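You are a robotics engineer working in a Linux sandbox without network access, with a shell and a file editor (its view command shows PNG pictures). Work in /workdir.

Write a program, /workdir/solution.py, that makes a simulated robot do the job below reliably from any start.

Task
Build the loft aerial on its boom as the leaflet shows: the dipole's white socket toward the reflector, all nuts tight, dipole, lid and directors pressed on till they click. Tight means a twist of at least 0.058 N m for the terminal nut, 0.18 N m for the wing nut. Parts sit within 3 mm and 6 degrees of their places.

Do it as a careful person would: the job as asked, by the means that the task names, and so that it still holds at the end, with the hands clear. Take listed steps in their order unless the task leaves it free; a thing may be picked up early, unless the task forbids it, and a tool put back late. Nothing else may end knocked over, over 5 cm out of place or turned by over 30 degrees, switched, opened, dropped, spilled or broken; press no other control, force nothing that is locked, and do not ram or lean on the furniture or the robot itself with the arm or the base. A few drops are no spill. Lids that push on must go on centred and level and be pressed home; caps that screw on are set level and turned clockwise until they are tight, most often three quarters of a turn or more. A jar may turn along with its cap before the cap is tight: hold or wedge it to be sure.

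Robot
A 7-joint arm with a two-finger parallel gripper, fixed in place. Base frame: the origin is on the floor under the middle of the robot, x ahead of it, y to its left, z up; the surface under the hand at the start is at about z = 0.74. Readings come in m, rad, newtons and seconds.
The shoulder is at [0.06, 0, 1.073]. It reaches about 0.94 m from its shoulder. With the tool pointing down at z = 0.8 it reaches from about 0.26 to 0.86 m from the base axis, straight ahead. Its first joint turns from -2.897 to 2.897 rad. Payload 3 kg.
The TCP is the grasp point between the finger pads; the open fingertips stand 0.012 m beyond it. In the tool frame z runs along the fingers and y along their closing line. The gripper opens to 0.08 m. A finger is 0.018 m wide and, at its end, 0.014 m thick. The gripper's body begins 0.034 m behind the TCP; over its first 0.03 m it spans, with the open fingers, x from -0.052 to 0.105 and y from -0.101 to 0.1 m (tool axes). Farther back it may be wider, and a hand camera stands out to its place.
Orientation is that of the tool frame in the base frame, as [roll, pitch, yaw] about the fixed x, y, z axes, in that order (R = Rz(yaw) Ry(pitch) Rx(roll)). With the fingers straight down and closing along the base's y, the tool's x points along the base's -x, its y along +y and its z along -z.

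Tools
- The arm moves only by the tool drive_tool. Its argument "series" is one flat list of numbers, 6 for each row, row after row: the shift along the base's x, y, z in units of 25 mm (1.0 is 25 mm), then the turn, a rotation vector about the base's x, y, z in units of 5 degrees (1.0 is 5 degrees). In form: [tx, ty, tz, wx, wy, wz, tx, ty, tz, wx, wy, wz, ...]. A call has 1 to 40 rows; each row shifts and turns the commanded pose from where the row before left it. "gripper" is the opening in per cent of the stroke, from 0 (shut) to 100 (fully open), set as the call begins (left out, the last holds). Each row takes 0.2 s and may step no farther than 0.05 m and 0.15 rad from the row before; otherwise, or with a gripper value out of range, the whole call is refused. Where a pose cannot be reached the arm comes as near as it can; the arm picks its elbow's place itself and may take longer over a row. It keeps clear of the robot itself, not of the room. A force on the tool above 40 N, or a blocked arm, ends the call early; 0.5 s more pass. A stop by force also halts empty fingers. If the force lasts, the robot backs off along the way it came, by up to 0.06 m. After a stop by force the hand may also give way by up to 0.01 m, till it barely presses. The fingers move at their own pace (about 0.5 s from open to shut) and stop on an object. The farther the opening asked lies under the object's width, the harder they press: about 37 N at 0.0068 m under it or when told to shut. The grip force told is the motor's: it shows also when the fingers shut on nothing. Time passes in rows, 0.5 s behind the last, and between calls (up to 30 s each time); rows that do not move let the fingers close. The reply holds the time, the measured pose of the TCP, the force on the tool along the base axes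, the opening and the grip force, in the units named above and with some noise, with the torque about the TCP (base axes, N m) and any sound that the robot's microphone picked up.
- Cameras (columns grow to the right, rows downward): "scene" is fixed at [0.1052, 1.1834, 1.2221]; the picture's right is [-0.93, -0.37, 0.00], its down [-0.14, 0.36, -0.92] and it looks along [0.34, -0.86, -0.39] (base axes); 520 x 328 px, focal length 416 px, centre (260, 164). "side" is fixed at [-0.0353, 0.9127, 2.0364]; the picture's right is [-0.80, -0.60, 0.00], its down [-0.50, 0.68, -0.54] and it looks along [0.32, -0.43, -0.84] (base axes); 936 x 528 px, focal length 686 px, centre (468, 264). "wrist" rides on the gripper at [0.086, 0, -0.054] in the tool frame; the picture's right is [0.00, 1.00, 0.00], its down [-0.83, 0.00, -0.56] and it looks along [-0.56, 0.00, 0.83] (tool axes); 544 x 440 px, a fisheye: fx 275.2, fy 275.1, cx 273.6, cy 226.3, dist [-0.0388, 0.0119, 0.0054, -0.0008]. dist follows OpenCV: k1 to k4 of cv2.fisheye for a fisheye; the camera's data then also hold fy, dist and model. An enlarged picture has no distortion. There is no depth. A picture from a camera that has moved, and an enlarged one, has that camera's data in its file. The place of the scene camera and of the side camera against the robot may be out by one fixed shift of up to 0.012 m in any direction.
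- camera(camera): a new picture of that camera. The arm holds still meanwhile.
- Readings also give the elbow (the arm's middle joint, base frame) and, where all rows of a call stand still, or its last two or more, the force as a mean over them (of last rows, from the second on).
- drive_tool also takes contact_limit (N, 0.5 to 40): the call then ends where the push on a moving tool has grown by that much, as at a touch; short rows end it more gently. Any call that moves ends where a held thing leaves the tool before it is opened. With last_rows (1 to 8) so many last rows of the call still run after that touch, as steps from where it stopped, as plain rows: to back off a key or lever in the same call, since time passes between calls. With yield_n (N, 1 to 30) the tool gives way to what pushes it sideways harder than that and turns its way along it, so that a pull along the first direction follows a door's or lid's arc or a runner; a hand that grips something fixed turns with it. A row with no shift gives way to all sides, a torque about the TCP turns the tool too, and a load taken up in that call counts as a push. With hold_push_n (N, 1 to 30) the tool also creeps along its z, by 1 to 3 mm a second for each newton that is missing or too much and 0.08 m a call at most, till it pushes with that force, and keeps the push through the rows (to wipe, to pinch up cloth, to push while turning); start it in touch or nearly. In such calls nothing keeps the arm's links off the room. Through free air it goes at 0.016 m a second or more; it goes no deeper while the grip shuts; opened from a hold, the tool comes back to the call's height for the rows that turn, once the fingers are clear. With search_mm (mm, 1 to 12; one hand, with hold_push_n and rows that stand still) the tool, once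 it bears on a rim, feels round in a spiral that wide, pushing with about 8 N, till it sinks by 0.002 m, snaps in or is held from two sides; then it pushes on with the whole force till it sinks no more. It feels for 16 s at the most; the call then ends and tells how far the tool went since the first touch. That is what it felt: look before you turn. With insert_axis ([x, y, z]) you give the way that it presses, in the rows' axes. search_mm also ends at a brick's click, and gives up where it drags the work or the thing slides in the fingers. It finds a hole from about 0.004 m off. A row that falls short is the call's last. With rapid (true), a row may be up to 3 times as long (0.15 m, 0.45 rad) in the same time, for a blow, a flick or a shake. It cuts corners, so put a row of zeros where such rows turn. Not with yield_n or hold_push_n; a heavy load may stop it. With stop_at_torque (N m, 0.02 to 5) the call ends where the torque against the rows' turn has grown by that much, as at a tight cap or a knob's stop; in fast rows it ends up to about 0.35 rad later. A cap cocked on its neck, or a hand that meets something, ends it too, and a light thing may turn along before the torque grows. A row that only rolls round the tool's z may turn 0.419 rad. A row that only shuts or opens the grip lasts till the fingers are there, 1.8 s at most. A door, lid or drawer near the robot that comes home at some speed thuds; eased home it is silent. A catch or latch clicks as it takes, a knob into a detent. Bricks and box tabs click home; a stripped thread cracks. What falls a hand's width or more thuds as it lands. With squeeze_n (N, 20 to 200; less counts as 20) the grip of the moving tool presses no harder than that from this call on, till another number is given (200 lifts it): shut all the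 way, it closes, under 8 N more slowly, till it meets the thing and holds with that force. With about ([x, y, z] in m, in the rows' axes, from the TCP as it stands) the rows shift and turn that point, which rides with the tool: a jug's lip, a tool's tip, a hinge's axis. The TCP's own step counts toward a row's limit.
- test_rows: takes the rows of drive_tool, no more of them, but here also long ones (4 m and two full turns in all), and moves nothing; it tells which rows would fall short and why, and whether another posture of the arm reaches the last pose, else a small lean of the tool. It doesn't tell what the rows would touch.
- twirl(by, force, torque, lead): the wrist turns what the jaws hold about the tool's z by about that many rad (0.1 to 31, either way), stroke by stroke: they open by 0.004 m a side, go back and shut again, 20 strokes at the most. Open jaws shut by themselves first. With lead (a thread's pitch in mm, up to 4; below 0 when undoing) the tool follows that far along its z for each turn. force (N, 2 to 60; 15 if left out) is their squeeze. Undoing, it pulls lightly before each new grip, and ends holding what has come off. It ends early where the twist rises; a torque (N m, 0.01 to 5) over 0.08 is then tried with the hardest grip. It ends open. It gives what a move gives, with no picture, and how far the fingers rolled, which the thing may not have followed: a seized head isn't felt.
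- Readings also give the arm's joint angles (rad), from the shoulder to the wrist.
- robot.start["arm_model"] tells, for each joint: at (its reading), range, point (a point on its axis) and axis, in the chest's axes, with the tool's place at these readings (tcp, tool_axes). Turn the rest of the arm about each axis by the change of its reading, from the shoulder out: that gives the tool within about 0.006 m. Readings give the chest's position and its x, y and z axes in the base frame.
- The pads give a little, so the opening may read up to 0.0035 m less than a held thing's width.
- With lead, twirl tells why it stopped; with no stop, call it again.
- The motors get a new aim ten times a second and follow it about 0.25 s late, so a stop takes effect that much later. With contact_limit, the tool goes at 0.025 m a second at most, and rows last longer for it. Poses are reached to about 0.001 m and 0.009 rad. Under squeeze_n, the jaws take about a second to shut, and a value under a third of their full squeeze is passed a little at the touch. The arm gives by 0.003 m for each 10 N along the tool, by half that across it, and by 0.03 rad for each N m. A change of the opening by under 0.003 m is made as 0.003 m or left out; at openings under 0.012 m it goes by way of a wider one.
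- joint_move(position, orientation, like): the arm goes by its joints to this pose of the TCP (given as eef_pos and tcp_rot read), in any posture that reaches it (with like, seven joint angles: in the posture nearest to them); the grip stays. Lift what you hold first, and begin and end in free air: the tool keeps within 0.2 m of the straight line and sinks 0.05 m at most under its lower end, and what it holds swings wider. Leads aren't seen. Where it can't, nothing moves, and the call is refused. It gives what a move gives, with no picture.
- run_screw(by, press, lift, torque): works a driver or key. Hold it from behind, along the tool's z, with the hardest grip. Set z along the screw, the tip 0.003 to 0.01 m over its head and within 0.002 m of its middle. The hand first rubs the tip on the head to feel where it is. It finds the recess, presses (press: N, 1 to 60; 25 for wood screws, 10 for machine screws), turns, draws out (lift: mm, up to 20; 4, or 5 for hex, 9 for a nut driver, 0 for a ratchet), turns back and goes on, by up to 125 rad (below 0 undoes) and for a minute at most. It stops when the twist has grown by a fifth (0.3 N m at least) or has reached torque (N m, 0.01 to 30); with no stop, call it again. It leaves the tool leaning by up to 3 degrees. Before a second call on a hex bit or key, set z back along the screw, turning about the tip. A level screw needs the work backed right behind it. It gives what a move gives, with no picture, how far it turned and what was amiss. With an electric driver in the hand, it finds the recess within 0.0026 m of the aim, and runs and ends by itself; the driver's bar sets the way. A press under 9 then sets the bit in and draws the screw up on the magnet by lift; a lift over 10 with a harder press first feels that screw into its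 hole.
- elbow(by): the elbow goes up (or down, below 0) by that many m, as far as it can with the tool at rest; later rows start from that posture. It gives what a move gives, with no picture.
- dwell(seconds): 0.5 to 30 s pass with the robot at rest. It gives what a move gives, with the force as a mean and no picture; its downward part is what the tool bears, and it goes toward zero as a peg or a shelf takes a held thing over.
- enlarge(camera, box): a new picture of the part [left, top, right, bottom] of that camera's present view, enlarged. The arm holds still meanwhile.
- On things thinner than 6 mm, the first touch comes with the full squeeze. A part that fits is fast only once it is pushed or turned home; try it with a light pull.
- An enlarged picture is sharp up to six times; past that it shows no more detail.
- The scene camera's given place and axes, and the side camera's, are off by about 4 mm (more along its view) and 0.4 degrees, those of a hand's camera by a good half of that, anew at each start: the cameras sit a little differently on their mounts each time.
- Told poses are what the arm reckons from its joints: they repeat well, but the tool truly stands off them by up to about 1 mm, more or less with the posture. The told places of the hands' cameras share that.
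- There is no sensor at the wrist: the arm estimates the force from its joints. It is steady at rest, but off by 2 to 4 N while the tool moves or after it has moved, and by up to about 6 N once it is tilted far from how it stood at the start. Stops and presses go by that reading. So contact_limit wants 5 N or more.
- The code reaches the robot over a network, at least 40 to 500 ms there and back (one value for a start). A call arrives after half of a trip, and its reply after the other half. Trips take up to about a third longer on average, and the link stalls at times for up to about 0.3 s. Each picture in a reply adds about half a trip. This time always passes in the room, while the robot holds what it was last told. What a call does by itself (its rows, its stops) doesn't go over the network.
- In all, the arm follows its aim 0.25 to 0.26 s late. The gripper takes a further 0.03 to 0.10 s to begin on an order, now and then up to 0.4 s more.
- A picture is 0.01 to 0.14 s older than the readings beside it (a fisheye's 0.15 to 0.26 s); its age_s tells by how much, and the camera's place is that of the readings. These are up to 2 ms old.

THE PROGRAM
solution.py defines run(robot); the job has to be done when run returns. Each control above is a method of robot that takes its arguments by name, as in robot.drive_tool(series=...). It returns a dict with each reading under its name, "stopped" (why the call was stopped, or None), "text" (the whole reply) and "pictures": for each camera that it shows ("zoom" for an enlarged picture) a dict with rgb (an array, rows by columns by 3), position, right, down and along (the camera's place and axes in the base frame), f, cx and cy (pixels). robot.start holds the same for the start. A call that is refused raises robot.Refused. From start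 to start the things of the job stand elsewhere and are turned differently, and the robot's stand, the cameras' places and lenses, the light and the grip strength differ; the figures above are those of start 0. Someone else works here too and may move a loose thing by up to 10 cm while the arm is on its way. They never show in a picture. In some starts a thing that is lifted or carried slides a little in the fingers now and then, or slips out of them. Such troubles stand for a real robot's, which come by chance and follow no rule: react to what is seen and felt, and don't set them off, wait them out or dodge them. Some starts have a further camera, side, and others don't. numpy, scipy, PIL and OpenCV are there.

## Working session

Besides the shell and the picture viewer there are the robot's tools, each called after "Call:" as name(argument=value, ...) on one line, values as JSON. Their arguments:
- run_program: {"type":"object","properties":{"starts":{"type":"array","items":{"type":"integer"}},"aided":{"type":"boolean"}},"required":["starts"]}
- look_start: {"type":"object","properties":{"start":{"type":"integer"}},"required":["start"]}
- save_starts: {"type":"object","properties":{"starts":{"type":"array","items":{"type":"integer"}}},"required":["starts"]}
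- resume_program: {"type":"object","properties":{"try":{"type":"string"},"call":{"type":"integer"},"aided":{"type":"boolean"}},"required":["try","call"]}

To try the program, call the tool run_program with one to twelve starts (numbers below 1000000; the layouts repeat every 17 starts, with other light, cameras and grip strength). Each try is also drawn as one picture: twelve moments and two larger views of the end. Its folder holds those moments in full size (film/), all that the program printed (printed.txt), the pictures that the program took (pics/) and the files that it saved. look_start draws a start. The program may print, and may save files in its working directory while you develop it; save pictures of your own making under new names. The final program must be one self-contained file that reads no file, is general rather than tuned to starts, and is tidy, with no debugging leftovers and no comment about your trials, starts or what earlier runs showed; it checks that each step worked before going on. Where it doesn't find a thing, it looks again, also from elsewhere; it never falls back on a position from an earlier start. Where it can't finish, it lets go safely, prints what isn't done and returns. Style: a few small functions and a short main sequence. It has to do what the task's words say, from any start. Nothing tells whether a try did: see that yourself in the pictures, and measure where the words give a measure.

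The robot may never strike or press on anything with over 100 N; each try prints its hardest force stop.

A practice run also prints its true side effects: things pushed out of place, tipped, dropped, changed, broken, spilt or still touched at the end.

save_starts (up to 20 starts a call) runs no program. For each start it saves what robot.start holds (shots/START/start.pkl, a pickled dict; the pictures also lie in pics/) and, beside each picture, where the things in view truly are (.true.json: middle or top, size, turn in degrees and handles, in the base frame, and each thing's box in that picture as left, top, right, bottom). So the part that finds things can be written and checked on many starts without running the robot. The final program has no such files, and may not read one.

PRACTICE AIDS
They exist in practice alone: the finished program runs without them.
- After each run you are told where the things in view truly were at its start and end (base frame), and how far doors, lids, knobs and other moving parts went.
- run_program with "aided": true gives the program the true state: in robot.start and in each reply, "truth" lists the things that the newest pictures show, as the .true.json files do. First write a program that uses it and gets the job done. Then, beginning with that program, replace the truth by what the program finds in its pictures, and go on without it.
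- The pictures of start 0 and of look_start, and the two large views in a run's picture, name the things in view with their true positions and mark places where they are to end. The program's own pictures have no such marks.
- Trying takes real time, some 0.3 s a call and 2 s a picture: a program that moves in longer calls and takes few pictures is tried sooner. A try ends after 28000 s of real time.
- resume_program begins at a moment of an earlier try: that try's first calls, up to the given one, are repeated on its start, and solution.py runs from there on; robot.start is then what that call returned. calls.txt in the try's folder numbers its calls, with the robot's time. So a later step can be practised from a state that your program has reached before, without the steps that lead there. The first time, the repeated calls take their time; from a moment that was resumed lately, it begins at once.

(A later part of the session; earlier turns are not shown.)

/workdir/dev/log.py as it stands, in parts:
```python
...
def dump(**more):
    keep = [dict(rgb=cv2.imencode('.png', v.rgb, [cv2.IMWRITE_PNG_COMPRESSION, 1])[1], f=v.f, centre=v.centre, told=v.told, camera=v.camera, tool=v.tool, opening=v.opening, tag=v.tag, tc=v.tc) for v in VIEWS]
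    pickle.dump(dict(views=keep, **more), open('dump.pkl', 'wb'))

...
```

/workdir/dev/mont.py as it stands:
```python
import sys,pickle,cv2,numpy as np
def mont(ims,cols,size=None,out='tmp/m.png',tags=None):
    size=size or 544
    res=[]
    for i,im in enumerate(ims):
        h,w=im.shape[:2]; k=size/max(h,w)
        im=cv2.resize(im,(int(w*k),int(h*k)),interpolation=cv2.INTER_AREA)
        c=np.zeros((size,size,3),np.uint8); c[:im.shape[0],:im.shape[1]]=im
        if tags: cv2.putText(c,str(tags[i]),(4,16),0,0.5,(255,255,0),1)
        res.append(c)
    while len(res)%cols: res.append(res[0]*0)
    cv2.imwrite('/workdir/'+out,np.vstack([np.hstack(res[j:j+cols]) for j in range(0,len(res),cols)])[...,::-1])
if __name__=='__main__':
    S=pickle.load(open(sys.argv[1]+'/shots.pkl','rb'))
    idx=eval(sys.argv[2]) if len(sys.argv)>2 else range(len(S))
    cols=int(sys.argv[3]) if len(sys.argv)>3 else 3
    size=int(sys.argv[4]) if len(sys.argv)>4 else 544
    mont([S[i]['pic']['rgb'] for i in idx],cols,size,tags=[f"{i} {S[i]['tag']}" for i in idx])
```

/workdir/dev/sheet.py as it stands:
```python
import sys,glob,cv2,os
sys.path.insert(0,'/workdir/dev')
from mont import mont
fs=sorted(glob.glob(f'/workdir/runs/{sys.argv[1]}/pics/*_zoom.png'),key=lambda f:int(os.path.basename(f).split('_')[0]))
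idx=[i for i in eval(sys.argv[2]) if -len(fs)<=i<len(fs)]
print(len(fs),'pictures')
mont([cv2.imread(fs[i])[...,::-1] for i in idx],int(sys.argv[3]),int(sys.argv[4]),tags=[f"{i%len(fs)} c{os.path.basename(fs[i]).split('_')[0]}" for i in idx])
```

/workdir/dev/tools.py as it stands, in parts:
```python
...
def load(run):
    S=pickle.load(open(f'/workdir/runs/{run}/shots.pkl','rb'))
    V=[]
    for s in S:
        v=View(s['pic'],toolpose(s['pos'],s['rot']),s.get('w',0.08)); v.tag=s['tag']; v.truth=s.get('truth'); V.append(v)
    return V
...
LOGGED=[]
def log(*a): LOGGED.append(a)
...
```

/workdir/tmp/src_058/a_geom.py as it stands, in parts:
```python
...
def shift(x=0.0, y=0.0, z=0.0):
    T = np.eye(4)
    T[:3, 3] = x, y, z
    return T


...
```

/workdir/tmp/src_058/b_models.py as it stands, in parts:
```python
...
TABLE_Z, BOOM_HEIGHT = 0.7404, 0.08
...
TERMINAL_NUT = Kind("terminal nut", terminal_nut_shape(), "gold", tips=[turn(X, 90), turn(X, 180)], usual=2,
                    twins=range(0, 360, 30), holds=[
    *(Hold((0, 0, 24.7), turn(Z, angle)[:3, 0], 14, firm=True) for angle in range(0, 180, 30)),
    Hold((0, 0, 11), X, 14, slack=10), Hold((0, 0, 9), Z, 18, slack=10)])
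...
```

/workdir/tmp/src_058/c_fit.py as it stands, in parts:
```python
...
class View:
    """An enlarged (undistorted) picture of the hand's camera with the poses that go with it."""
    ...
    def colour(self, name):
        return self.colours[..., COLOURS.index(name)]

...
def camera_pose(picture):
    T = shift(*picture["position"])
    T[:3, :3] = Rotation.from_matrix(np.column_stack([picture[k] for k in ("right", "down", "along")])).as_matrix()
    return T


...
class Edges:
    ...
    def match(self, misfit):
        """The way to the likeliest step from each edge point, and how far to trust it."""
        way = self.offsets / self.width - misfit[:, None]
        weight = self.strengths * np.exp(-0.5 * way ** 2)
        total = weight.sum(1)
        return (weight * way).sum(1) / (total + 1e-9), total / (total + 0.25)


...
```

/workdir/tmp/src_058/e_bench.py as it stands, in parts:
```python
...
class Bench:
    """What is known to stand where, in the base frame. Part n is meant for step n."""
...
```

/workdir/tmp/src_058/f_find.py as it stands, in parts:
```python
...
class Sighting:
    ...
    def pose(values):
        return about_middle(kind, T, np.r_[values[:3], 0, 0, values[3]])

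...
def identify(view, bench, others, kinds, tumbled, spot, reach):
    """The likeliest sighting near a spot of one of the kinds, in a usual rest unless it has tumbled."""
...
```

```bash
cd /workdir && cat src/g_plan.py
```

```text
# ---------------------------------------------------------------- choosing grasps and places

STANDOFF, TIP_GAP, EDGE_ROOM, MARGINS = 0.035, 1.2 * MM, 0.17, (7 * MM, 2.5 * MM)
FREE_X, FREE_Y = (-0.285, 0.76), (-0.195, 0.26)
ELBOW_ROOM = Shape([("air", post(0, 0, (0, 1), 140))], 2.0)
CARRY_LEANS, TURN_LEANS = (0, -18, 16, -30, 32, -40, -50), (-52, -48, -25, 0, 30, 34)
WRISTS = (0.0, -2.3, 2.3)
# From how far off (degrees) a part falls into its upright rest or into another one, where that is unusual.
LANDING_TILTS = {(BOARD, True): (4, 8, 12, 55, 68), (WING_NUT, True): (4, 8, 12, 24, 35.5), (DIPOLE, False): (1, 3)}


class Station:
    """A pose of the tool at the work with the arm's posture, and the ways from there into free air
    for the hand with its load and for the empty hand."""

    def __init__(self, tool, posture, laden, empty):
        self.tool, self.posture, self.laden, self.empty = tool, posture, laden, empty

    def follow(self, values):
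        """Shifts and turns the station along with its part."""
        change = on_table(self.tool, values) @ inv(self.tool)
        self.tool, self.laden, self.empty = change @ self.tool, change @ self.laden, change @ self.empty


class Grasp:
    """The tool's pose in a part's frame, and the opening to come and go with. A grasp for turning
    the part has a landing: the part's pose as it is set down, and as it then settles."""

    def __init__(self, hold, tool, cost, margin, landing=None):
        self.hold, self.tool, self.cost, self.margin, self.landing = hold, tool, cost, margin, landing
        self.opening = min(0.08, hold.width + 0.004 + 1.2 * margin)
        self.hand = hand_shape(round(self.opening / MM))

    def fits(self, part, closing_hand):
        points = apply(inv(self.tool), part.shape.cloud)
        return self.hand.clearance(points, 2 * MM) > MM and closing_hand.clearance(points, MM) > 0

    def bites(self, part):
        """Whether something of the part lies well between the pads."""
        x, _, z = apply(inv(self.tool), np.vstack([part.shape.cloud, part.shape.points])).T
        return ((np.abs(x) < 5 * MM) & (z < 4.5 * MM) & (z > -0.02)).any()


def rough_holds(room, part):
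    """Holds made up for a part as it lies: level ones across its top, at places along its length
    and in directions taken from the boom's."""
    cloud, count = apply(part.pose, np.vstack([part.shape.cloud, part.shape.corners])), int(part.shape.high[1] / 0.02)
    for y in 0.0185 * np.arange(-count, count + 1):
        spans = []
        for angle in heading(room.table[:3, 0]) + np.arange(0, 180, 15):
            frame = shift(*apply(part.pose, part.kind.middle + y * Y)) @ turn(Z, angle)
            slab = apply(inv(frame), cloud)
            slab = slab[np.abs(slab[:, 1]) < 0.0095]
            slab = slab[slab[:, 2] > slab[:, 2].max(initial=-1) - 0.02] / MM
            if len(slab) and np.ptp(slab[:, 0]) < 72:
                middle = (slab.min(0) + slab.max(0)) / 2 * MM
                spans.append((np.ptp(slab[:, 0]), inv(part.pose) @ frame @ shift(*middle)))
        for width, T in spans:
            twist = 5 + np.degrees(np.arctan2(width - min(span[0] for span in spans), 18))
            yield Hold(T[:3, 3] / MM, T[:3, 0], width, slack=10, twist=twist)


def grasps_at(room, part, pose, holds, leans, margin):
    """The ways of putting the hand to those of the holds that are level, clear of the table and of
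    the part itself. Where the hand leans most, it may also stop short of a rough hold."""
    grasps = []
    for hold, side, lean in itertools.product(holds, SIDES, leans):
        across, hand = side * pose[:3, :3] @ hold.axis, hand_shape(round(hold.width / MM) + 2)
        for short in (0, 4 * MM, 7 * MM)[:3 if hold.rough and lean < -35 else 1] * bool(abs(across[2]) < 0.15):
            tool = pointing_down(apply(pose, hold.point) + short * np.cross(across, Z), heading(across) - 90, lean)
            rise = max(0.0, TIP_GAP - room.over_table(hand, tool))
            off_middle = np.linalg.norm((hold.point - part.kind.middle)[:2])
            cost = abs(lean) / 40 + hold.twist / 10 + off_middle / 0.04 + rise / 0.01 + short / 0.002
            grasp = Grasp(hold, inv(pose) @ shift(z=rise) @ tool, cost, margin)
            if rise <= hold.slack and grasp.fits(part, hand) and (not hold.rough or grasp.bites(part)):
                grasps.append(grasp)
    return grasps


def way_out(room, tool, hand, margin, sideways=False, load=None, beside=None):
    """The shortest clear way between a pose at the work and one with open air above, or None. A
    part, given as its shape with its pose, may go along as a load or stay beside the hand."""
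    checks = [(room, [(hand, np.eye(4))], margin)]
    if beside:
        checks.append((Room(room.table, [beside]), [(hand, np.eye(4))], 0.0))
    if not all(among.passable(bodies, [tool], least) for among, bodies, least in checks):
        return None
    if load:
        checks.append((room, [(load[0], inv(tool) @ load[1])], np.clip(room.around(*load) - MM, -2 * MM, 0.5 * MM)))
    bearings = np.r_[heading(tool[:3, 1]) + (90, 270), heading(room.table[:3, 0]) + np.arange(0, 360, 45)]
    steps = [np.zeros(3), -0.025 * tool[:3, 2]][::1 if load else -1]
    steps += [length * turn(Z, angle)[:3, 0] for length in (0.03, 0.06, 0.1, 0.15) * sideways for angle in bearings]
    lift = 3 * MM * Z * bool(load)
    for step in steps:
        way = [shift(*offset) @ tool for offset in (lift, step + lift, step + (STANDOFF - step[2]) * Z)]
        poses = between(way[0], way[1], 0.005) + between(way[1], way[2], 0.005)
        poses += between(way[2], shift(z=0.13) @ way[2], 0.012)
        if all(among.passable(bodies, poses[::-1], least) for among, bodies, least in checks):
            return way
    return None


def reachable(kinematics, room, tools, costs=0.0, wrists=(0.0,)):
    """Index and posture for those of the tool's poses that the arm can take, the easiest first."""
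    for wrist in wrists if len(tools) else ():
        postures, reached = kinematics.postures(np.array(tools), wrist)
        reached &= room.forearm_clear(kinematics, postures)
        totals = np.where(reached, kinematics.strain(postures) + costs, np.inf)
        yield from ((i, postures[i]) for i in np.argsort(totals) if totals[i] < np.inf)


def pickups(kinematics, room, part, pose, grasps, sideways=True):
    """Those of the grasps that can be made and left with the part, best first, each with its station.
    For rough holds, the last resort, the wrist may be rolled over."""
    tools = [pose @ grasp.tool for grasp in grasps]
    costs = [grasp.cost + part.setbacks(tool) for grasp, tool in zip(grasps, tools)]
    wrists = WRISTS if any(grasp.hold.rough for grasp in grasps) else WRISTS[:1]
    for i, posture in reachable(kinematics, room, tools, costs, wrists):
        grasp, tool = grasps[i], tools[i]
        empty = way_out(room, tool, grasp.hand, grasp.margin, sideways, beside=(part.shape, pose))
        if laden := empty and way_out(room, tool, grasp.hand, grasp.margin, sideways, load=(part.shape, pose)):
            yield grasp, Station(tool, posture, laden, empty)


def plan_mount(kinematics, bench, room, part, pose, margin):
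    """A firm grasp for an upright part with its station at the table, and its pose on the seat with
    the arm's posture there; or None."""
    firm = [hold for hold in part.kind.holds if hold.firm and upright(pose)]
    for grasp, source in pickups(kinematics, room, part, pose, grasps_at(room, part, pose, firm, [0], margin)):
        seats = bench.seat(part) @ part.kind.twins
        in_reach = reachable(kinematics, room, seats @ grasp.tool)
        for i, posture in sorted(in_reach, key=lambda found: abs(found[1][6] + 1.3)):
            if way_out(room, seats[i] @ grasp.tool, hand_shape(round(grasp.hold.width / MM) + 3), 0.3 * MM):
                return grasp, source, seats[i], posture
    return None


def turns_to(room, part, pose, rest, margin):
    """Grasps by which a part can be turned so nearly into another of its rests that it falls into it."""
    found, up = [], pose[:3, :3] @ rest[2, :3]
    tilts = np.array(LANDING_TILTS.get((part.kind, upright(rest)), (4, 8, 12)))
    for grasp in grasps_at(room, part, pose, part.kind.holds, TURN_LEANS + (-12,) * (part.kind is DIPOLE), margin):
        axis = (pose @ grasp.tool)[:3, 1]
        angle = np.degrees(np.arctan2(np.cross(up, Z) @ axis, up[2]))
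        for tilt in np.sign(angle) * tilts if abs(axis @ up) < 0.3 else ():
            turned = about_middle(part.kind, pose, np.r_[0, 0, 0, axis * np.radians(angle - tilt)])
            tipped = room.set_down(part.shape, turned)
            pivot = min(apply(tipped, part.shape.corners), key=lambda corner: corner[2])
            settled = room.set_down(part.shape, shift(*pivot) @ turn(axis, tilt) @ shift(*-pivot) @ tipped)
            tool = tipped @ grasp.tool
            fingertips = apply(room.to_table @ tool, box((-0.009, 0.009), (0,), (0.012,)))[:, 2].min()
            rise = max(0.0, TIP_GAP - fingertips)
            cost = grasp.cost + abs(tilt) / 8 + tool[2, 2]
            new = Grasp(grasp.hold, inv(tipped) @ shift(z=rise) @ tool, cost, margin, (tipped, settled))
            lowest = min(room.over_table(new.hand, T @ new.tool) for T in (pose, tipped))
            falls_free = new.hand.clearance(apply(inv(tipped @ new.tool) @ settled, part.shape.cloud), MM) > 0.5 * MM
            if (tool[2, 2] < -0.5 and rise <= new.hold.slack and lowest > 0.8 * TIP_GAP
                    and new.fits(part, new.hand) and falls_free):
                found.append(new)
                break
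    return found


def laid_down(room, part, grasp):
    """The pose in which a part is put down: as it lay or, if it leaned on something, as low as the hand can lay it."""
    axis, poses = (part.pose @ grasp.tool)[:3, 1], []
    for angle in np.radians(range(-60, 61, 5)) if part.leans else [0]:
        T = room.set_down(part.shape, about_middle(part.kind, part.pose, np.r_[0, 0, 0, axis * angle]))
        if angle == 0 or (T @ grasp.tool)[2, 2] < -0.7:
            poses.append(shift(z=max(0.0, 0.8 * TIP_GAP - room.over_table(grasp.hand, T @ grasp.tool))) @ T)
    return min(poses, key=lambda T: apply(T, part.kind.middle)[2])


def places(rooms, part, pose, near, slop):
    """Moves of a pose to free places on the table, by a shift and a turn about the upright, each
    with its cost. Roomy places away from tall things and the table's edge, and near to a point, come
    first. The part may land off its place by a slop."""
    cell, table, middle = 0.005, rooms[0].table, apply(pose, part.kind.middle)
    local = apply(inv(table), np.vstack([room.cloud for room in rooms]))
    xs, ys = (np.arange(low, high, cell) for low, high in (FREE_X, FREE_Y))

    def distances(points):
        free = np.uint8(np.histogram2d(*points[:, :2].T, bins=(xs, ys))[0] == 0)
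        grid = cell * cv2.distanceTransform(free, cv2.DIST_L2, 3).T
        return lambda spots: cv2.remap(grid, np.float32((spots[..., :2] - (xs[0], ys[0])) / cell),
                                       None, cv2.INTER_NEAREST)

    from_things, from_tall_things = distances(local), distances(local[(local[:, 2] > 0.045) & (local[:, 2] < 0.15)])
    spots = np.stack(np.meshgrid(xs[::4], ys[::4], [0.0]), -1).reshape(-1, 3)
    points = apply(table, spots)
    spot_costs = (np.maximum(0, 0.12 - from_tall_things(spots[None])[0]) / 0.025
                  + np.linalg.norm(points - near, axis=1) / 0.25
                  + np.maximum(0, np.abs(np.linalg.norm(points[:, :2], axis=1) - 0.56) - 0.15) / 0.04
                  + np.maximum(0, TABLE_FRONT + EDGE_ROOM - spots[:, 1]) / 0.022)
    footprint = (apply(pose, part.shape.cloud[::len(part.shape.cloud) // 60 + 1]) - middle) @ table[:3, :3]
    found = []
    for yaw in range(-180, 180, 20):
        gaps = from_things(spots[:, None] + apply(turn(Z, yaw), footprint)).min(1) - slop
        costs = spot_costs + np.maximum(0, 0.05 - gaps) / 0.015 + abs(yaw) / 240
        found += [(cost, yaw, *point[:2]) for cost, point in zip(costs[gaps > 0.015], points[gaps > 0.015])]
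    for cost, yaw, x, y in sorted(found):
        yield cost, shift(x, y) @ turn(Z, yaw) @ shift(*-middle[:2])


def plan_place(kinematics, rooms, part, grasp, near, leads_on):
    """A station for setting the held part down so that the work leads on from there, and the
    part's pose there; or None."""
    tipped, settled = grasp.landing or [laid_down(rooms[0], part, grasp)] * 2
    moves, tried = places(rooms, part, settled, near, part.kind.radius * np.sin(np.radians(grasp.hold.twist))), []
    while len(tried) < 30 and (batch := list(itertools.islice(moves, 300))):
        tools = [move @ tipped @ grasp.tool for _, move in batch]
        for i, posture in reachable(kinematics, rooms[0], tools, [cost for cost, _ in batch]):
            pose = batch[i][1] @ settled
            if any(distance < 0.045 and angle < 30 for distance, angle in (gap(pose, T) for T in tried)):
                continue
            held = part.shape, batch[i][1] @ tipped
            if laden := way_out(rooms[0], tools[i], grasp.hand, grasp.margin + 3 * MM, load=held):
                empty = way_out(rooms[0], tools[i], grasp.hand, grasp.margin, beside=held)
                if empty and leads_on(pose):
                    return Station(tools[i], posture, laden, empty), pose
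                tried.append(pose)
    return None


def off_the_edge(kinematics, room, station, bodies):
    """A pose close over a station's way out, as much farther from the table's edge as is wise and clear."""
    start = station.laden[-1]
    lack = TABLE_FRONT + EDGE_ROOM - apply(room.to_table, start[:3, 3])[1]
    for length, rise in itertools.product(np.arange(lack, 0.015, -0.02), (0.0, 0.02)):
        end = shift(*length * room.table[:3, 1] + rise * Z) @ start
        postures, reached = kinematics.solve(np.array([end, shift(z=0.1) @ end]), [station.posture] * 2, 12)
        way = between(start, end, 0.008) + between(end, shift(z=0.13) @ end, 0.012)
        if reached.all() and room.forearm_clear(kinematics, postures).all() and room.passable(bodies, way, MARGINS[0]):
            return end
    return start


def plan_shift(kinematics, rooms, part, grasps, leads_on):
    """One of the grasps with its stations for taking the part to a place from which the work leads
    on, and the part's pose there; or None."""
    for grasp, source in itertools.islice(pickups(kinematics, rooms[0], part, part.pose, grasps), 4):
        if found := plan_place(kinematics, rooms, part, grasp, source.laden[-1][:3, 3], leads_on):
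            return grasp, source, *found
    return None


def on_wing_tips(table, T):
    """The pose that a lying wing nut takes when its wings are pressed down."""
    rest = WING_NUT.rests[-1]
    return shift(*apply(T, WING_NUT.middle)[:2], table[2, 3]) @ turn(Z, heading(T[:3, 2]) - heading(rest[:3, 2])) @ rest


def plan_levelling(kinematics, room, part):
    """A station with the fingertips just over the wings of a wing nut that has rolled on to one wing; or None."""
    if part.kind is WING_NUT and abs(part.pose[2, 0]) > 0.15:
        spot = np.r_[apply(part.pose, (0, 0, 0.0235))[:2], room.table[2, 3] + 0.018]
        tools = [pointing_down(spot, heading(part.pose[:3, 2]) + yaw) for yaw in (0, 180)]
        for i, posture in reachable(kinematics, room, tools, [part.setbacks(tool) for tool in tools]):
            if way := way_out(room, shift(z=0.01) @ tools[i], hand_shape(17), MARGINS[1], sideways=True):
                if room.passable([(hand_shape(17), np.eye(4))], [tools[i]], MARGINS[1]):
                    return Station(tools[i], posture, way, way)
    return None


def plan_preparation(kinematics, bench, part, away_from=None):
    """The next move toward the part's standing upright where it can be taken for mounting."""
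    room, ahead, pose, roomy = bench.room(part), bench.room_ahead(part), part.pose, MARGINS[0] + 2 * MM
    rooms = [room, ahead] + ([Room(room.table, [(ELBOW_ROOM, shift(*away_from.middle))])] if away_from else [])

    def better_rests(T):
        return [rest for rest in part.kind.rests[:1 if part.kind is WING_NUT else None] if rest[2, 2] > T[2, 2] + 0.02]

    def leads_on(T):
        if part.leans:
            return True
        if upright(T):
            return plan_mount(kinematics, bench, ahead, part, T, roomy)
        T = on_wing_tips(bench.table, T) if part.kind is WING_NUT else T
        return any(any(pickups(kinematics, ahead, part, T, turns_to(ahead, part, T, rest, roomy), False))
                   for rest in better_rests(T))

    def options():
        for rest, margin in itertools.product([] if part.leans else better_rests(pose), MARGINS):
            yield turns_to(room, part, pose, rest, margin)
        for margin in MARGINS:
            yield grasps_at(room, part, pose, part.kind.holds, CARRY_LEANS, margin)
        for margin in (*MARGINS, MM):
            yield grasps_at(room, part, pose, rough_holds(room, part), CARRY_LEANS, margin)

    return next(filter(None, (plan_shift(kinematics, rooms, part, grasps, leads_on) for grasps in options())), None)


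def plan_progress(kinematics, bench, part):
    """The part with the plan of its preparation or, if it is hemmed in, a neighbour with a plan for
    moving it away. For the wing nut's sake, that may be the reflector, which nothing holds as yet."""
    movable = bench.loose() + [other for other in bench.parts[:1] if other.mounted and part.kind is WING_NUT]
    gaps = {other: cKDTree(apply(other.pose, other.shape.cloud)).query(part.middle)[0] for other in movable}
    for other in sorted(gaps, key=lambda other: (other is not part, other.mounted, gaps[other])):
        away_from = None if other is part else part
        if gaps[other] < ELBOW_ROOM.high[0] and (plan := plan_preparation(kinematics, bench, other, away_from)):
            return other, plan
    return part, None


def stays_in_reach(kinematics, bench, part):
    """Whether the part lies on the table and can still be lifted straight up when its step comes:
    by an upright hand, if it has to be turned anyway."""
    ahead, leans = bench.room_ahead(part), CARRY_LEANS if upright(part.pose) else [0]
    grasps = [] if part.leans else grasps_at(ahead, part, part.pose, part.kind.holds, leans, MARGINS[0])
    return any(pickups(kinematics, ahead, part, part.pose, grasps, False))


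# ---------------------------------------------------------------- raking out a part that the fingers cannot get at

RAKE_LEANS, RAKE_MARGIN, RAKE_GAP = (0, 25, -25, -50), 4 * MM, 7 * MM


class Rake:
    """A spare director held by one end. Its tool is the hand's pose with the other end just over
    the origin and pointing along x; its body is the room that hand and director take up together."""

    def __init__(self, room, part, grasp, source):
        self.part, self.grasp, self.source = part, grasp, source
        tip = grasp.hold.point * (1, -1, 1) - 6 * MM * np.sign(grasp.hold.point[1]) * Y
        bearing = heading(part.pose[:3, :3] @ (tip - grasp.hold.point))
        pose = room.set_down(part.shape, turn(Y, 15 if upright(part.pose) else 6) @ turn(Z, -bearing) @ part.pose)
        self.tool = shift(*-apply(pose, tip)[:2], 2.5 * MM) @ pose @ grasp.tool
        solids = hand_shape(8).solids + [apply(inv(grasp.tool), solid) for solid in part.shape.solids]
        self.body = Shape([("hand", solid / MM) for solid in solids], 20.0)


def rakes(kinematics, bench, part):
    """The different ways of holding a spare director, with the fingers upright or pointing toward its free end."""
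    spare = [other for other in bench.loose() if other.kind in (LONG, MEDIUM, SHORT) and other is not part]
    found = {}
    for margin, other in itertools.product(MARGINS, spare):
        room, ends = bench.room(other), [hold for hold in other.kind.holds if abs(hold.point[1]) > 0.05]
        grasps = [grasp for grasp in grasps_at(room, other, other.pose, ends, RAKE_LEANS, margin)
                  if grasp.tool[1, 2] * np.sign(grasp.hold.point[1]) < 0.1 and not other.leans]
        for grasp, source in pickups(kinematics, room, other, other.pose, grasps, False):
            rake = Rake(room, other, grasp, source)
            found.setdefault((other.kind, round(rake.tool[2, 0], 2)), rake)
    return list(found.values())


def pushes(room, part):
    """Free ways over the table that take a part away from tall things, from the table's edge and
    from the end of the arm's reach; the best first."""
    heights, least = apply(room.to_table, room.cloud)[:, 2], min(room.around(part.shape, part.pose), 0) - MM
    tall = 0.02 * np.unique((room.cloud[(heights > 0.035) & (heights < 0.15), :2] / 0.02).round(), axis=0)

    def hardship(way):
        point = part.middle + way
        crowding = np.linalg.norm(np.maximum(0, 0.14 - np.linalg.norm(tall - point[:2], axis=1)))
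        return (crowding / 3 + max(0, np.linalg.norm(point[:2]) - 0.76) + 0.1 * np.linalg.norm(way)
                + max(0, TABLE_FRONT + 0.12 - apply(room.to_table, point)[1]))

    ways = [length * turn(Z, angle)[:3, :3] @ room.table[:3, 0]
            for angle in range(0, 360, 15) for length in (0.03, 0.06, 0.09, 0.13)]
    for way in sorted(ways, key=hardship):
        if hardship(way) < hardship(0 * way) - 0.008:
            if room.passable([(part.shape, np.eye(4))], between(part.pose, shift(*way) @ part.pose, 0.005), least):
                yield way


def behind(part, way):
    """Places for a rake's tip, with x along its rod, from which it would push a part along a way:
    broadside, with the tip beyond the part's middle or its nearer end; or else end on."""
    for angle, side in itertools.product((90, 70, 110), SIDES):
        frame = turn(Z, heading(way) - side * angle)
        along, across, _ = apply(inv(frame) @ part.pose, part.shape.cloud).T
        for tip in (along.mean() + 0.025, min(along.mean() + 0.012, along.min() + 0.035)):
            yield frame @ shift(tip, side * ((side * across)[along < tip + 0.005].min() - 4.5 * MM - RAKE_GAP))
    frame = turn(Z, heading(way))
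    along, across, _ = apply(inv(frame) @ part.pose, part.shape.cloud).T
    if (ahead := np.abs(across - across.mean()) < 6 * MM).any():
        yield frame @ shift(along[ahead].min() - 2 * MM - RAKE_GAP, across.mean())


def plan_raking(kinematics, bench, part):
    """A rake, its station behind the part and the way along which it pushes; or None."""
    room, choice = bench.room(part), rakes(kinematics, bench, part)
    for way in pushes(room, part) if choice else ():
        sweep, ease = shift(*way + RAKE_GAP * way / np.linalg.norm(way)), shift(*-RAKE_GAP * way / np.linalg.norm(way))
        found = [(rake, tool) for T in behind(part, way) for rake in choice for tool in [T @ rake.tool]
                 if room.passable([(rake.body, np.eye(4))], between(sweep @ tool, tool, 0.007), RAKE_MARGIN)]
        for i, posture in reachable(kinematics, room, [tool for _, tool in found], wrists=WRISTS):
            rake, tool = found[i]
            inward = way_out(room, tool, rake.body, RAKE_MARGIN, True, beside=(part.shape, part.pose))
            if onward := inward and way_out(room, ease @ sweep @ tool, rake.body, RAKE_MARGIN, True):
                postures, reached = kinematics.solve(np.array(inward + onward), [posture] * 6, 12)
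                if reached.all() and room.forearm_clear(kinematics, postures).all():
                    return rake, Station(tool, posture, inward, [sweep @ tool] + onward), way
    return None
```

```bash
cd /workdir && cat dev/tools.py; grep -hE "^locate [0-9]+ terminal nut" runs/*/log.txt | grep -oE "up -?[0-9.]+ .*tilt [0-9]+" | awk '{printf "%.0f %d\n",$2,($NF+15)/30}' | sort | uniq -c; grep -E "^locate [0-9]+ terminal nut" runs/*/log.txt | grep -E "tilt 1[67][0-9]|tilt 180" | cut -c1-220 | head -20; nproc
```

```text
import sys,pickle,glob,json,time
sys.path.insert(0,'/workdir/dev')
from mont import mont
for _f in sorted(glob.glob('/workdir/src/[a-y]_*.py')): exec(compile(open(_f).read(),_f,'exec'))
np.set_printoptions(precision=4,suppress=True,linewidth=160)
def toolpose(p,r):
    T=shift(*p); T[:3,:3]=Rotation.from_euler('xyz',r).as_matrix(); return T
def load(run):
    S=pickle.load(open(f'/workdir/runs/{run}/shots.pkl','rb'))
    V=[]
    for s in S:
        v=View(s['pic'],toolpose(s['pos'],s['rot']),s.get('w',0.08)); v.tag=s['tag']; v.truth=s.get('truth'); V.append(v)
    return V
def mkview(s):
    T=s['told']
    v=View(dict(rgb=cv2.imdecode(s['rgb'],1),f=s['f'],cx=s['centre'][0]+.5,cy=s['centre'][1]+.5,position=T[:3,3],right=T[:3,0],down=T[:3,1],along=T[:3,2]),s['tool'],s['camera'],s['opening'],s.get('tc'))
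    v.told=T; v.tag=s['tag']; return v
class Lazy:
    def __init__(s,raw): s.raw=raw; s.c={}
    def __len__(s): return len(s.raw)
    def __getitem__(s,i):
        if isinstance(i,slice): return [s[k] for k in range(*i.indices(len(s)))]
        if i not in s.c: s.c[i]=mkview(s.raw[i])
        return s.c[i]
def undump(run):
    D=pickle.load(open(glob.glob(f'/workdir/runs/{run}*/dump.pkl')[0] if not run.startswith('/') else run+'/dump.pkl','rb'))
    D['views']=Lazy(D['views']); return D
def truth(n):
    d={}
    for f in glob.glob(f'/workdir/shots/{n%17}/pics/*.true.json'):
        for x in json.load(open(f))['things']: d[(x['name'],tuple(x['centre']))]=x
    return list(d.values())
def draw(view,items,k=1,gamma=0.75):
    im=cv2.resize((255*(view.rgb/255.)**gamma).astype('u1'),None,fx=k,fy=k,interpolation=cv2.INTER_CUBIC)
    for shape,T,bl in items:
        idx=outline(view,shape,T,bl,5000)
        for p in (view.project(apply(T,shape.points[idx]))+0.5)*k-0.5:
            cv2.circle(im,(int(p[0]*16),int(p[1]*16)),9,(255,0,255),-1,cv2.LINE_AA,4)
    return im
def data(n):
    D=undump(f'01[0-2]_start{n}'); D['boom'],C=pickle.load(open(f'/workdir/tmp/cal{n}.pkl','rb'))
    tc=np.median([mkview(s).middle_colour for s in D['views'].raw[D['n0']:D['n0']+6]],0)
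    for s in D['views'].raw: s['camera']=s['told']@C; s['tc']=tc
    return D

KIND={'long director':LONG,'medium director':MEDIUM,'short director':SHORT,'matching board':BOARD,'terminal nut':TERMINAL_NUT,'wing nut':WING_NUT,'junction lid':LID,'folded dipole':DIPOLE,'reflector screen':REFLECTOR,'aerial leaflet':SHEET}
def err(kind,T,x):
    d=(apply(T,kind.middle)-x['centre'])*1000
    tilt=np.degrees(np.arccos(np.clip(T[2,2],-1,1)))
    return d,tilt
LOGGED=[]
def log(*a): LOGGED.append(a)
def check(*a): return ''
VIEWS=[]
KINDS = (REFLECTOR, WING_NUT, DIPOLE, BOARD, TERMINAL_NUT, LID, LONG, MEDIUM, SHORT)
     23 -0 3
      1 0 0
    420 0 3
    205 1 0
     18 1 3
      1 1 4
2
```

```bash
cd /workdir && grep -E "^locate [0-9]+ terminal nut" runs/*/log.txt | grep -E "up (1\.0|0\.9[0-9]*) .*tilt (8[0-9]|9[0-9]|1[0-9][0-9])" | cut -c1-230 | head -20
cat > dev/t_ud.py <<'EOF'
exec(open('/workdir/dev/tools.py').read())
import os
def pics(run):
    return sorted(glob.glob(f'/workdir/runs/{run}/pics/*_zoom.png'),key=lambda f:int(os.path.basename(f).split('_')[0]))
def fileview(f,tc):
    j=json.load(open(f[:-3]+'json')); j['rgb']=cv2.imread(f)[...,::-1].copy()
    return View(j,shift(5,5,5),camera_pose(j),0.08,tc)
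def spot_of(v):
    g=v.colour('gold'); ys,xs=np.nonzero(g>0.5); p=np.array([np.median(xs),np.median(ys)])
    ray=v.camera[:3,:3]@np.r_[(p-v.centre)/v.f,1]; return v.eye+ray*(0.75-v.eye[2])/ray[2]
fs=pics('058_start328'); tc=np.median([fileview(f,None).middle_colour for f in fs[1:7]],axis=0)
LOC=[51,53,57,61,64,68,72,74,78,82,84,87,90,94,96,100,103,107,109,111,115,119,123]
STAND=[52,54,58,62,65,69,73,75,79,83,85,88,91,95,97,101,104,108,110,112,116,120,124]
b=Bench(shift(0,0,TABLE_Z+0.08))
if __name__=='__main__':
  for i in LOC+STAND:
    v=fileview(fs[i],tc); spot=spot_of(v)
    f=identify(v,b,[],[TERMINAL_NUT],[TERMINAL_NUT],spot,0.02)
    print(i,round(np.degrees(np.arccos((v.eye-spot)[2]/np.linalg.norm(v.eye-spot)))),round(f.pose[2,2]),[x[1:2]+x[3:] for x in LOGGED[-1][1]])
EOF
python dev/t_ud.py
```

```text
runs/026_start222/log.txt:locate 70 terminal nut as yellow director False q 0.0 sight 0.0 edges 0.0 moved 59.4136 up 1.0 [true d [-151.5, -41.5, 4.7] tilt 90 yaw -46.0 vs 145.0]
runs/033_start218/log.txt:locate 81 terminal nut as yellow director False q 0.0 sight 0.0 edges 0.0 moved 67.3645 up 1.0 [true d [-240.2, 106.5, 4.8] tilt 90 yaw 40.0 vs 150.0]
runs/033_start218/log.txt:locate 117 terminal nut as yellow director False q 0.3953 sight 0.058 edges 0.0 moved 52.9153 up 1.0 [true d [-352.4, 213.2, 4.8] tilt 90 yaw 40.0 vs 136.8]
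runs/033_start218/log.txt:locate 191 terminal nut as yellow director False q 0.0 sight 0.0 edges 0.0 moved 62.3588 up 1.0 [true d [-242.0, 94.0, 4.8] tilt 90 yaw 40.0 vs 132.5]
runs/033_start218/log.txt:locate 225 terminal nut as yellow director False q 0.0 sight 0.0 edges 0.0 moved 63.8994 up 1.0 [true d [-145.0, 101.1, 4.8] tilt 90 yaw 40.0 vs 52.5]
runs/033_start218/log.txt:locate 265 terminal nut as yellow director False q 0.3571 sight 0.017 edges 0.0 moved 16.0787 up 1.0 [true d [-364.1, 282.6, 4.8] tilt 90 yaw 40.0 vs 120.0]
runs/033_start218/log.txt:locate 299 terminal nut as yellow director False q 0.0 sight 0.0 edges 0.0 moved 69.784 up 1.0 [true d [-243.6, 106.2, 4.8] tilt 90 yaw 40.0 vs 137.5]
runs/033_start218/log.txt:locate 335 terminal nut as yellow director False q 0.7313 sight 0.0117 edges 0.0 moved 67.5341 up 1.0 [true d [-305.2, 110.2, 4.8] tilt 90 yaw 40.0 vs -5.0]
runs/033_start218/log.txt:locate 405 terminal nut as yellow director False q 0.0 sight 0.0 edges 0.0 moved 70.9426 up 1.0 [true d [-142.1, 10.6, 4.8] tilt 90 yaw 40.0 vs 127.5]
runs/033_start218/log.txt:locate 439 terminal nut as yellow director False q 0.0 sight 0.0 edges 0.0 moved 64.3456 up 1.0 [true d [-153.4, 8.5, 4.8] tilt 90 yaw 40.0 vs 130.0]
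runs/033_start218/log.txt:locate 513 terminal nut as yellow director False q 0.0 sight 0.0 edges 0.0 moved 63.8994 up 1.0 [true d [-240.0, 101.5, 4.8] tilt 90 yaw 40.0 vs 152.5]
runs/033_start218/log.txt:locate 549 terminal nut as yellow director False q 0.6207 sight 0.0211 edges 0.0 moved 65.1628 up 1.0 [true d [-307.1, 112.4, 4.8] tilt 90 yaw 40.0 vs 85.0]
runs/033_start218/log.txt:locate 585 terminal nut as yellow director False q 0.5879 sight 0.0053 edges 0.0 moved 68.6474 up 1.0 [true d [-303.5, 109.9, 4.8] tilt 90 yaw 40.0 vs -5.0]
runs/034_start232/log.txt:locate 75 terminal nut as yellow director False q 0.0 sight 0.0 edges 0.0 moved 65.1865 up 1.0 [true d [92.9, 829.7, 4.8] tilt 90 yaw 180.0 vs 30.0]
runs/037_start245/log.txt:locate 58 terminal nut as yellow director False q 0.0 sight 0.0 edges 0.0 moved 71.9452 up 1.0  [true d [-439.4, 564.5, 4.7] tilt 90 yaw 33.0 vs 137.5]
runs/039_start262/log.txt:locate 68 terminal nut as yellow director False q 0.0 sight 0.0 edges 0.0 moved 68.4613 up 1.0 [true d [-526.3, 676.0, 4.7] tilt 90 yaw 33.0 vs 152.5]
runs/039_start262/log.txt:locate 80 terminal nut as yellow director False q 0.0 sight 0.0 edges 0.0 moved 71.9452 up 1.0 [true d [-438.9, 565.4, 4.7] tilt 90 yaw 33.0 vs 135.0]
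runs/039_start266/log.txt:locate 54 terminal nut as yellow director False q 0.0 sight 0.0 edges 0.0 moved 62.5895 up 1.0 [true d [4.2, 738.6, 4.6] tilt 90 yaw 180.0 vs 27.5]
runs/048_start282/log.txt:locate 23 terminal nut as wing nut False q -0.5749 sight 0.9887 edges 0.0 moved 27.7835 up 1.0 [true d [110.1, -301.0, 3.4] tilt 121 yaw 55.0 vs 32.5]
51 34 0 [(0, 2.1, 0.88, 0.79, 0.7), (90, 2.7, 0.82, 0.72, 0.8), (90, 2.7, 0.78, 0.66, 0.5), (180, 2.1, 0.89, 0.74, 0.6)]
53 15 1 [(0, 1.7, 0.89, 0.97, 0.8), (90, 1.5, 0.54, 0.42, -0.2), (90, 1.5, 0.51, 0.33, -0.3), (180, 1.6, 0.91, 0.66, 0.3)]
57 21 1 [(0, 1.8, 0.91, 0.95, 0.8), (90, 1.9, 0.64, 0.45, -0.1), (90, 1.9, 0.63, 0.46, -0.1), (180, 1.8, 0.92, 0.72, 0.5)]
61 34 1 [(0, 2.2, 0.89, 0.83, 0.8), (90, 2.8, 0.83, 0.73, 0.8), (90, 2.7, 0.8, 0.66, 0.5), (180, 2.0, 0.89, 0.7, 0.5)]
64 14 1 [(0, 1.7, 0.9, 0.98, 0.8), (90, 1.6, 0.56, 0.52, 0.0), (90, 1.6, 0.55, 0.52, 0.0), (180, 1.6, 0.9, 0.62, 0.2)]
68 20 1 [(0, 1.9, 0.93, 0.98, 0.9), (90, 1.9, 0.64, 0.47, -0.1), (90, 1.9, 0.62, 0.44, -0.1), (180, 1.8, 0.92, 0.67, 0.4)]
72 34 1 [(0, 2.1, 0.88, 0.82, 0.8), (90, 2.7, 0.82, 0.67, 0.6), (90, 2.7, 0.78, 0.67, 0.6), (180, 2.0, 0.9, 0.71, 0.5)]
74 14 1 [(0, 1.7, 0.91, 0.98, 0.8), (90, 1.6, 0.57, 0.51, 0.0), (90, 1.6, 0.56, 0.56, 0.1), (180, 1.6, 0.89, 0.61, 0.2)]
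78 21 1 [(0, 1.9, 0.93, 0.95, 0.9), (90, 1.9, 0.64, 0.48, -0.1), (90, 1.9, 0.62, 0.42, -0.2), (180, 1.8, 0.92, 0.63, 0.3)]
82 34 1 [(0, 2.1, 0.88, 0.83, 0.8), (90, 2.8, 0.84, 0.69, 0.7), (90, 2.7, 0.79, 0.72, 0.7), (180, 2.0, 0.89, 0.69, 0.5)]
84 15 1 [(0, 1.7, 0.91, 0.96, 0.7), (90, 1.5, 0.53, 0.46, -0.1), (90, 1.5, 0.51, 0.45, -0.1), (180, 1.6, 0.91, 0.71, 0.5)]
87 21 1 [(0, 1.8, 0.9, 0.96, 0.9), (90, 1.9, 0.64, 0.47, -0.1), (90, 1.9, 0.63, 0.49, -0.0), (180, 1.8, 0.92, 0.74, 0.6)]
90 14 1 [(0, 1.7, 0.89, 1.0, 0.8), (90, 1.5, 0.53, 0.36, -0.3), (90, 1.5, 0.51, 0.39, -0.2), (180, 1.6, 0.9, 0.64, 0.3)]
94 34 1 [(0, 2.1, 0.85, 0.83, 0.7), (90, 2.6, 0.78, 0.66, 0.5), (90, 2.6, 0.76, 0.69, 0.6), (180, 2.1, 0.9, 0.69, 0.5)]
96 30 1 [(0, 2.1, 0.92, 0.86, 0.8), (90, 2.6, 0.8, 0.49, -0.0), (90, 2.6, 0.78, 0.55, 0.2), (180, 2.0, 0.91, 0.7, 0.5)]
100 34 1 [(0, 2.1, 0.87, 0.83, 0.8), (90, 2.7, 0.82, 0.71, 0.7), (90, 2.7, 0.78, 0.65, 0.5), (180, 2.0, 0.89, 0.7, 0.5)]
103 15 1 [(0, 1.7, 0.9, 0.94, 0.7), (90, 1.6, 0.55, 0.59, 0.2), (90, 1.6, 0.56, 0.46, -0.1), (180, 1.6, 0.89, 0.67, 0.4)]
107 34 1 [(0, 2.2, 0.88, 0.8, 0.7), (90, 2.6, 0.79, 0.6, 0.4), (90, 2.6, 0.76, 0.64, 0.5), (180, 2.0, 0.88, 0.6, 0.2)]
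109 34 1 [(0, 2.1, 0.86, 0.81, 0.7), (90, 2.7, 0.82, 0.69, 0.7), (90, 2.7, 0.78, 0.64, 0.5), (180, 2.0, 0.89, 0.71, 0.5)]
111 15 1 [(0, 1.7, 0.89, 0.95, 0.7), (90, 1.5, 0.53, 0.49, -0.0), (90, 1.5, 0.51, 0.68, 0.3), (180, 1.6, 0.88, 0.6, 0.2)]
115 21 1 [(0, 1.8, 0.92, 0.95, 0.9), (90, 1.9, 0.64, 0.48, -0.0), (90, 1.9, 0.62, 0.47, -0.1), (180, 1.7, 0.91, 0.67, 0.4)]
119 34 1 [(0, 2.1, 0.89, 0.83, 0.9), (90, 2.8, 0.83, 0.72, 0.8), (90, 2.7, 0.79, 0.7, 0.7), (180, 2.0, 0.88, 0.69, 0.5)]
123 15 1 [(0, 1.7, 0.89, 0.94, 0.8), (90, 1.6, 0.57, 0.43, -0.1), (90, 1.6, 0.56, 0.52, 0.0), (180, 1.6, 0.89, 0.71, 0.4)]
52 42 1 [(0, 2.3, 0.8, 0.83, 1.4), (90, 2.8, 0.78, 0.55, 0.3), (90, 2.7, 0.77, 0.57, 0.4), (180, 2.2, 0.85, 0.66, 0.7)]
54 39 1 [(0, 2.2, 0.82, 0.84, 1.4), (90, 2.9, 0.82, 0.51, 0.1), (90, 2.8, 0.81, 0.53, 0.2), (180, 2.1, 0.86, 0.66, 0.7)]
58 40 1 [(0, 2.3, 0.85, 0.83, 1.4), (90, 2.9, 0.82, 0.54, 0.2), (90, 2.8, 0.82, 0.49, -0.1), (180, 2.2, 0.85, 0.64, 0.6)]
62 39 1 [(0, 2.3, 0.86, 0.85, 1.5), (90, 2.9, 0.82, 0.63, 0.8), (90, 2.8, 0.81, 0.51, 0.0), (180, 2.1, 0.85, 0.67, 0.7)]
65 39 1 [(0, 2.2, 0.83, 0.84, 1.4), (90, 2.9, 0.81, 0.56, 0.4), (90, 2.8, 0.81, 0.55, 0.3), (180, 2.1, 0.87, 0.66, 0.7)]
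69 38 1 [(0, 2.2, 0.83, 0.84, 1.4), (90, 2.8, 0.79, 0.65, 0.8), (90, 2.8, 0.81, 0.6, 0.5), (180, 2.1, 0.86, 0.67, 0.7)]
73 43 1 [(0, 2.3, 0.81, 0.84, 1.5), (90, 2.9, 0.79, 0.55, 0.3), (90, 2.8, 0.78, 0.61, 0.6), (180, 2.2, 0.85, 0.66, 0.7)]
75 38 1 [(0, 2.3, 0.85, 0.82, 1.4), (90, 2.9, 0.82, 0.58, 0.5), (90, 2.9, 0.83, 0.57, 0.4), (180, 2.1, 0.86, 0.68, 0.8)]
79 40 1 [(0, 2.2, 0.83, 0.83, 1.4), (90, 2.9, 0.82, 0.49, -0.0), (90, 2.8, 0.8, 0.52, 0.1), (180, 2.1, 0.85, 0.6, 0.4)]
83 43 1 [(0, 2.4, 0.85, 0.83, 1.5), (90, 3.0, 0.82, 0.5, 0.0), (90, 2.9, 0.81, 0.52, 0.1), (180, 2.2, 0.84, 0.65, 0.7)]
85 39 1 [(0, 2.3, 0.84, 0.84, 1.4), (90, 2.9, 0.83, 0.59, 0.5), (90, 2.9, 0.83, 0.54, 0.2), (180, 2.2, 0.86, 0.66, 0.7)]
88 40 1 [(0, 2.2, 0.83, 0.84, 1.4), (90, 2.9, 0.81, 0.56, 0.3), (90, 2.8, 0.8, 0.51, 0.0), (180, 2.2, 0.87, 0.67, 0.7)]
91 39 1 [(0, 2.2, 0.81, 0.84, 1.4), (90, 2.8, 0.79, 0.61, 0.6), (90, 2.7, 0.78, 0.55, 0.3), (180, 2.2, 0.87, 0.69, 0.8)]
95 42 1 [(0, 2.3, 0.8, 0.84, 1.4), (90, 2.8, 0.78, 0.49, -0.0), (90, 2.7, 0.75, 0.58, 0.4), (180, 2.2, 0.84, 0.55, 0.2)]
97 38 1 [(0, 2.3, 0.87, 0.83, 1.4), (90, 2.9, 0.83, 0.62, 0.7), (90, 2.9, 0.84, 0.57, 0.4), (180, 2.1, 0.87, 0.68, 0.8)]
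101 39 1 [(0, 2.2, 0.83, 0.84, 1.3), (90, 2.9, 0.81, 0.5, 0.0), (90, 2.7, 0.79, 0.47, -0.1), (180, 2.0, 0.84, 0.56, 0.2)]
104 39 1 [(0, 2.3, 0.86, 0.85, 1.5), (90, 3.0, 0.83, 0.58, 0.5), (90, 2.8, 0.82, 0.51, 0.0), (180, 2.2, 0.87, 0.68, 0.8)]
108 43 1 [(0, 2.4, 0.83, 0.84, 1.6), (90, 2.9, 0.8, 0.59, 0.5), (90, 2.8, 0.79, 0.53, 0.2), (180, 2.3, 0.85, 0.57, 0.3)]
110 42 1 [(0, 2.4, 0.83, 0.83, 1.5), (90, 2.9, 0.81, 0.45, -0.3), (90, 2.8, 0.8, 0.53, 0.2), (180, 2.2, 0.84, 0.64, 0.6)]
112 39 1 [(0, 2.2, 0.82, 0.83, 1.4), (90, 2.9, 0.81, 0.57, 0.4), (90, 2.8, 0.8, 0.56, 0.3), (180, 2.1, 0.86, 0.67, 0.7)]
116 40 1 [(0, 2.3, 0.85, 0.83, 1.4), (90, 3.0, 0.84, 0.53, 0.2), (90, 2.9, 0.82, 0.49, -0.1), (180, 2.2, 0.86, 0.66, 0.7)]
120 39 1 [(0, 2.2, 0.83, 0.84, 1.4), (90, 2.8, 0.8, 0.54, 0.2), (90, 2.7, 0.79, 0.49, -0.0), (180, 2.1, 0.85, 0.65, 0.6)]
124 39 1 [(0, 2.3, 0.86, 0.84, 1.4), (90, 3.0, 0.84, 0.59, 0.5), (90, 2.9, 0.84, 0.49, -0.0), (180, 2.1, 0.87, 0.67, 0.7)]
```

```bash
cd /workdir && python dev/sheet.py 058_start328 "[51,53,57,64,90,96,52,54]" 4 380
```

```text
127 pictures
```

View /workdir/tmp/m.png

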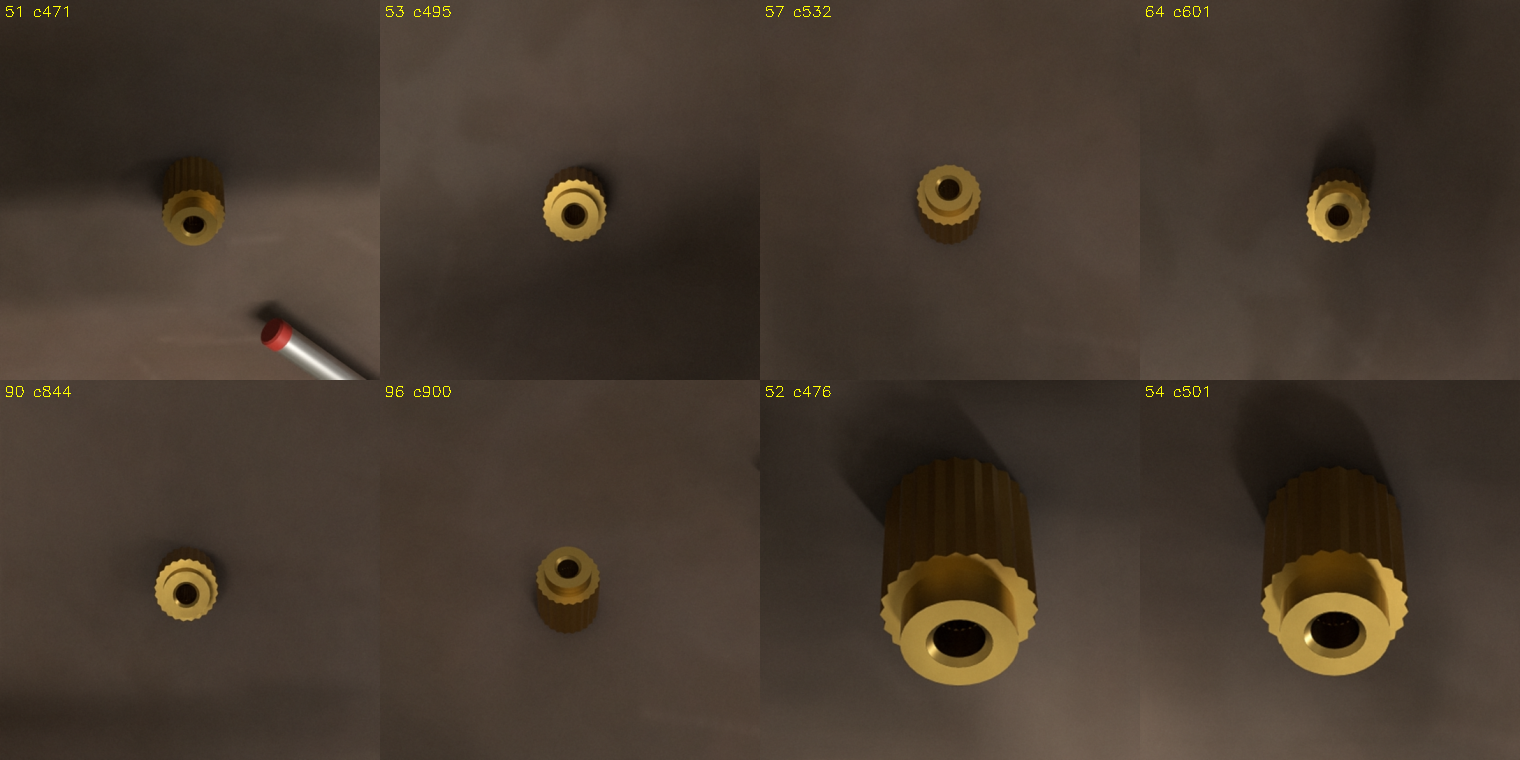

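```bash
cd /workdir && cat > dev/mk_nuts.py <<'EOF'
exec(open('/workdir/dev/tools.py').read())
import ast,os
out=[]
for d in sorted(glob.glob('/workdir/runs/0[2-5]*_start*/dump.pkl')):
    d=os.path.dirname(d)
    if not os.path.exists(d+'/state_s0.pkl') or not os.path.exists(d+'/log.txt'): continue
    items=[]; last=None
    for l in open(d+'/log.txt'):
        m=re.match(r'locate (\d+) terminal nut as terminal nut .*true d (\[.*?\]) tilt (\d+) yaw (\S+)',l)
        if l.startswith('locate'): last=None
        if m and np.linalg.norm(ast.literal_eval(m[2]))<8:
            items.append(('loc',int(m[1]),int(m[3]))); last=int(m[3])
        m=re.match(r'standoff (\d+) (\S+)',l)
        if m and last is not None and float(m[2])>0.5: items.append(('stand',int(m[1]),last)); last=None
    if not items: continue
    D=pickle.load(open(d+'/dump.pkl','rb')); S=pickle.load(open(d+'/state_s0.pkl','rb'))
    for what,i,t in items:
        if i<len(D['views']): out.append(dict(run=os.path.basename(d),what=what,i=i,tilt=t,raw=D['views'][i],boom=S['boom'],leaflet=S['leaflet']))
pickle.dump(out,open('/workdir/tmp/nutviews.pkl','wb'))
import collections; print(collections.Counter((o['what'],round(o['tilt']/90)) for o in out))
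EOF
time python dev/mk_nuts.py; ls -la tmp/nutviews.pkl; df -h /workdir | tail -1
```

```text
Counter({('loc', 1): 436, ('stand', 1): 284, ('loc', 0): 170, ('stand', 0): 141})
-rw-r--r-- 1 agent agent 354753424 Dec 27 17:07 tmp/nutviews.pkl
/dev/vda        252G   18G   64G  23% /
real	0m8.005s
user	0m1.277s
sys	0m2.518s
```

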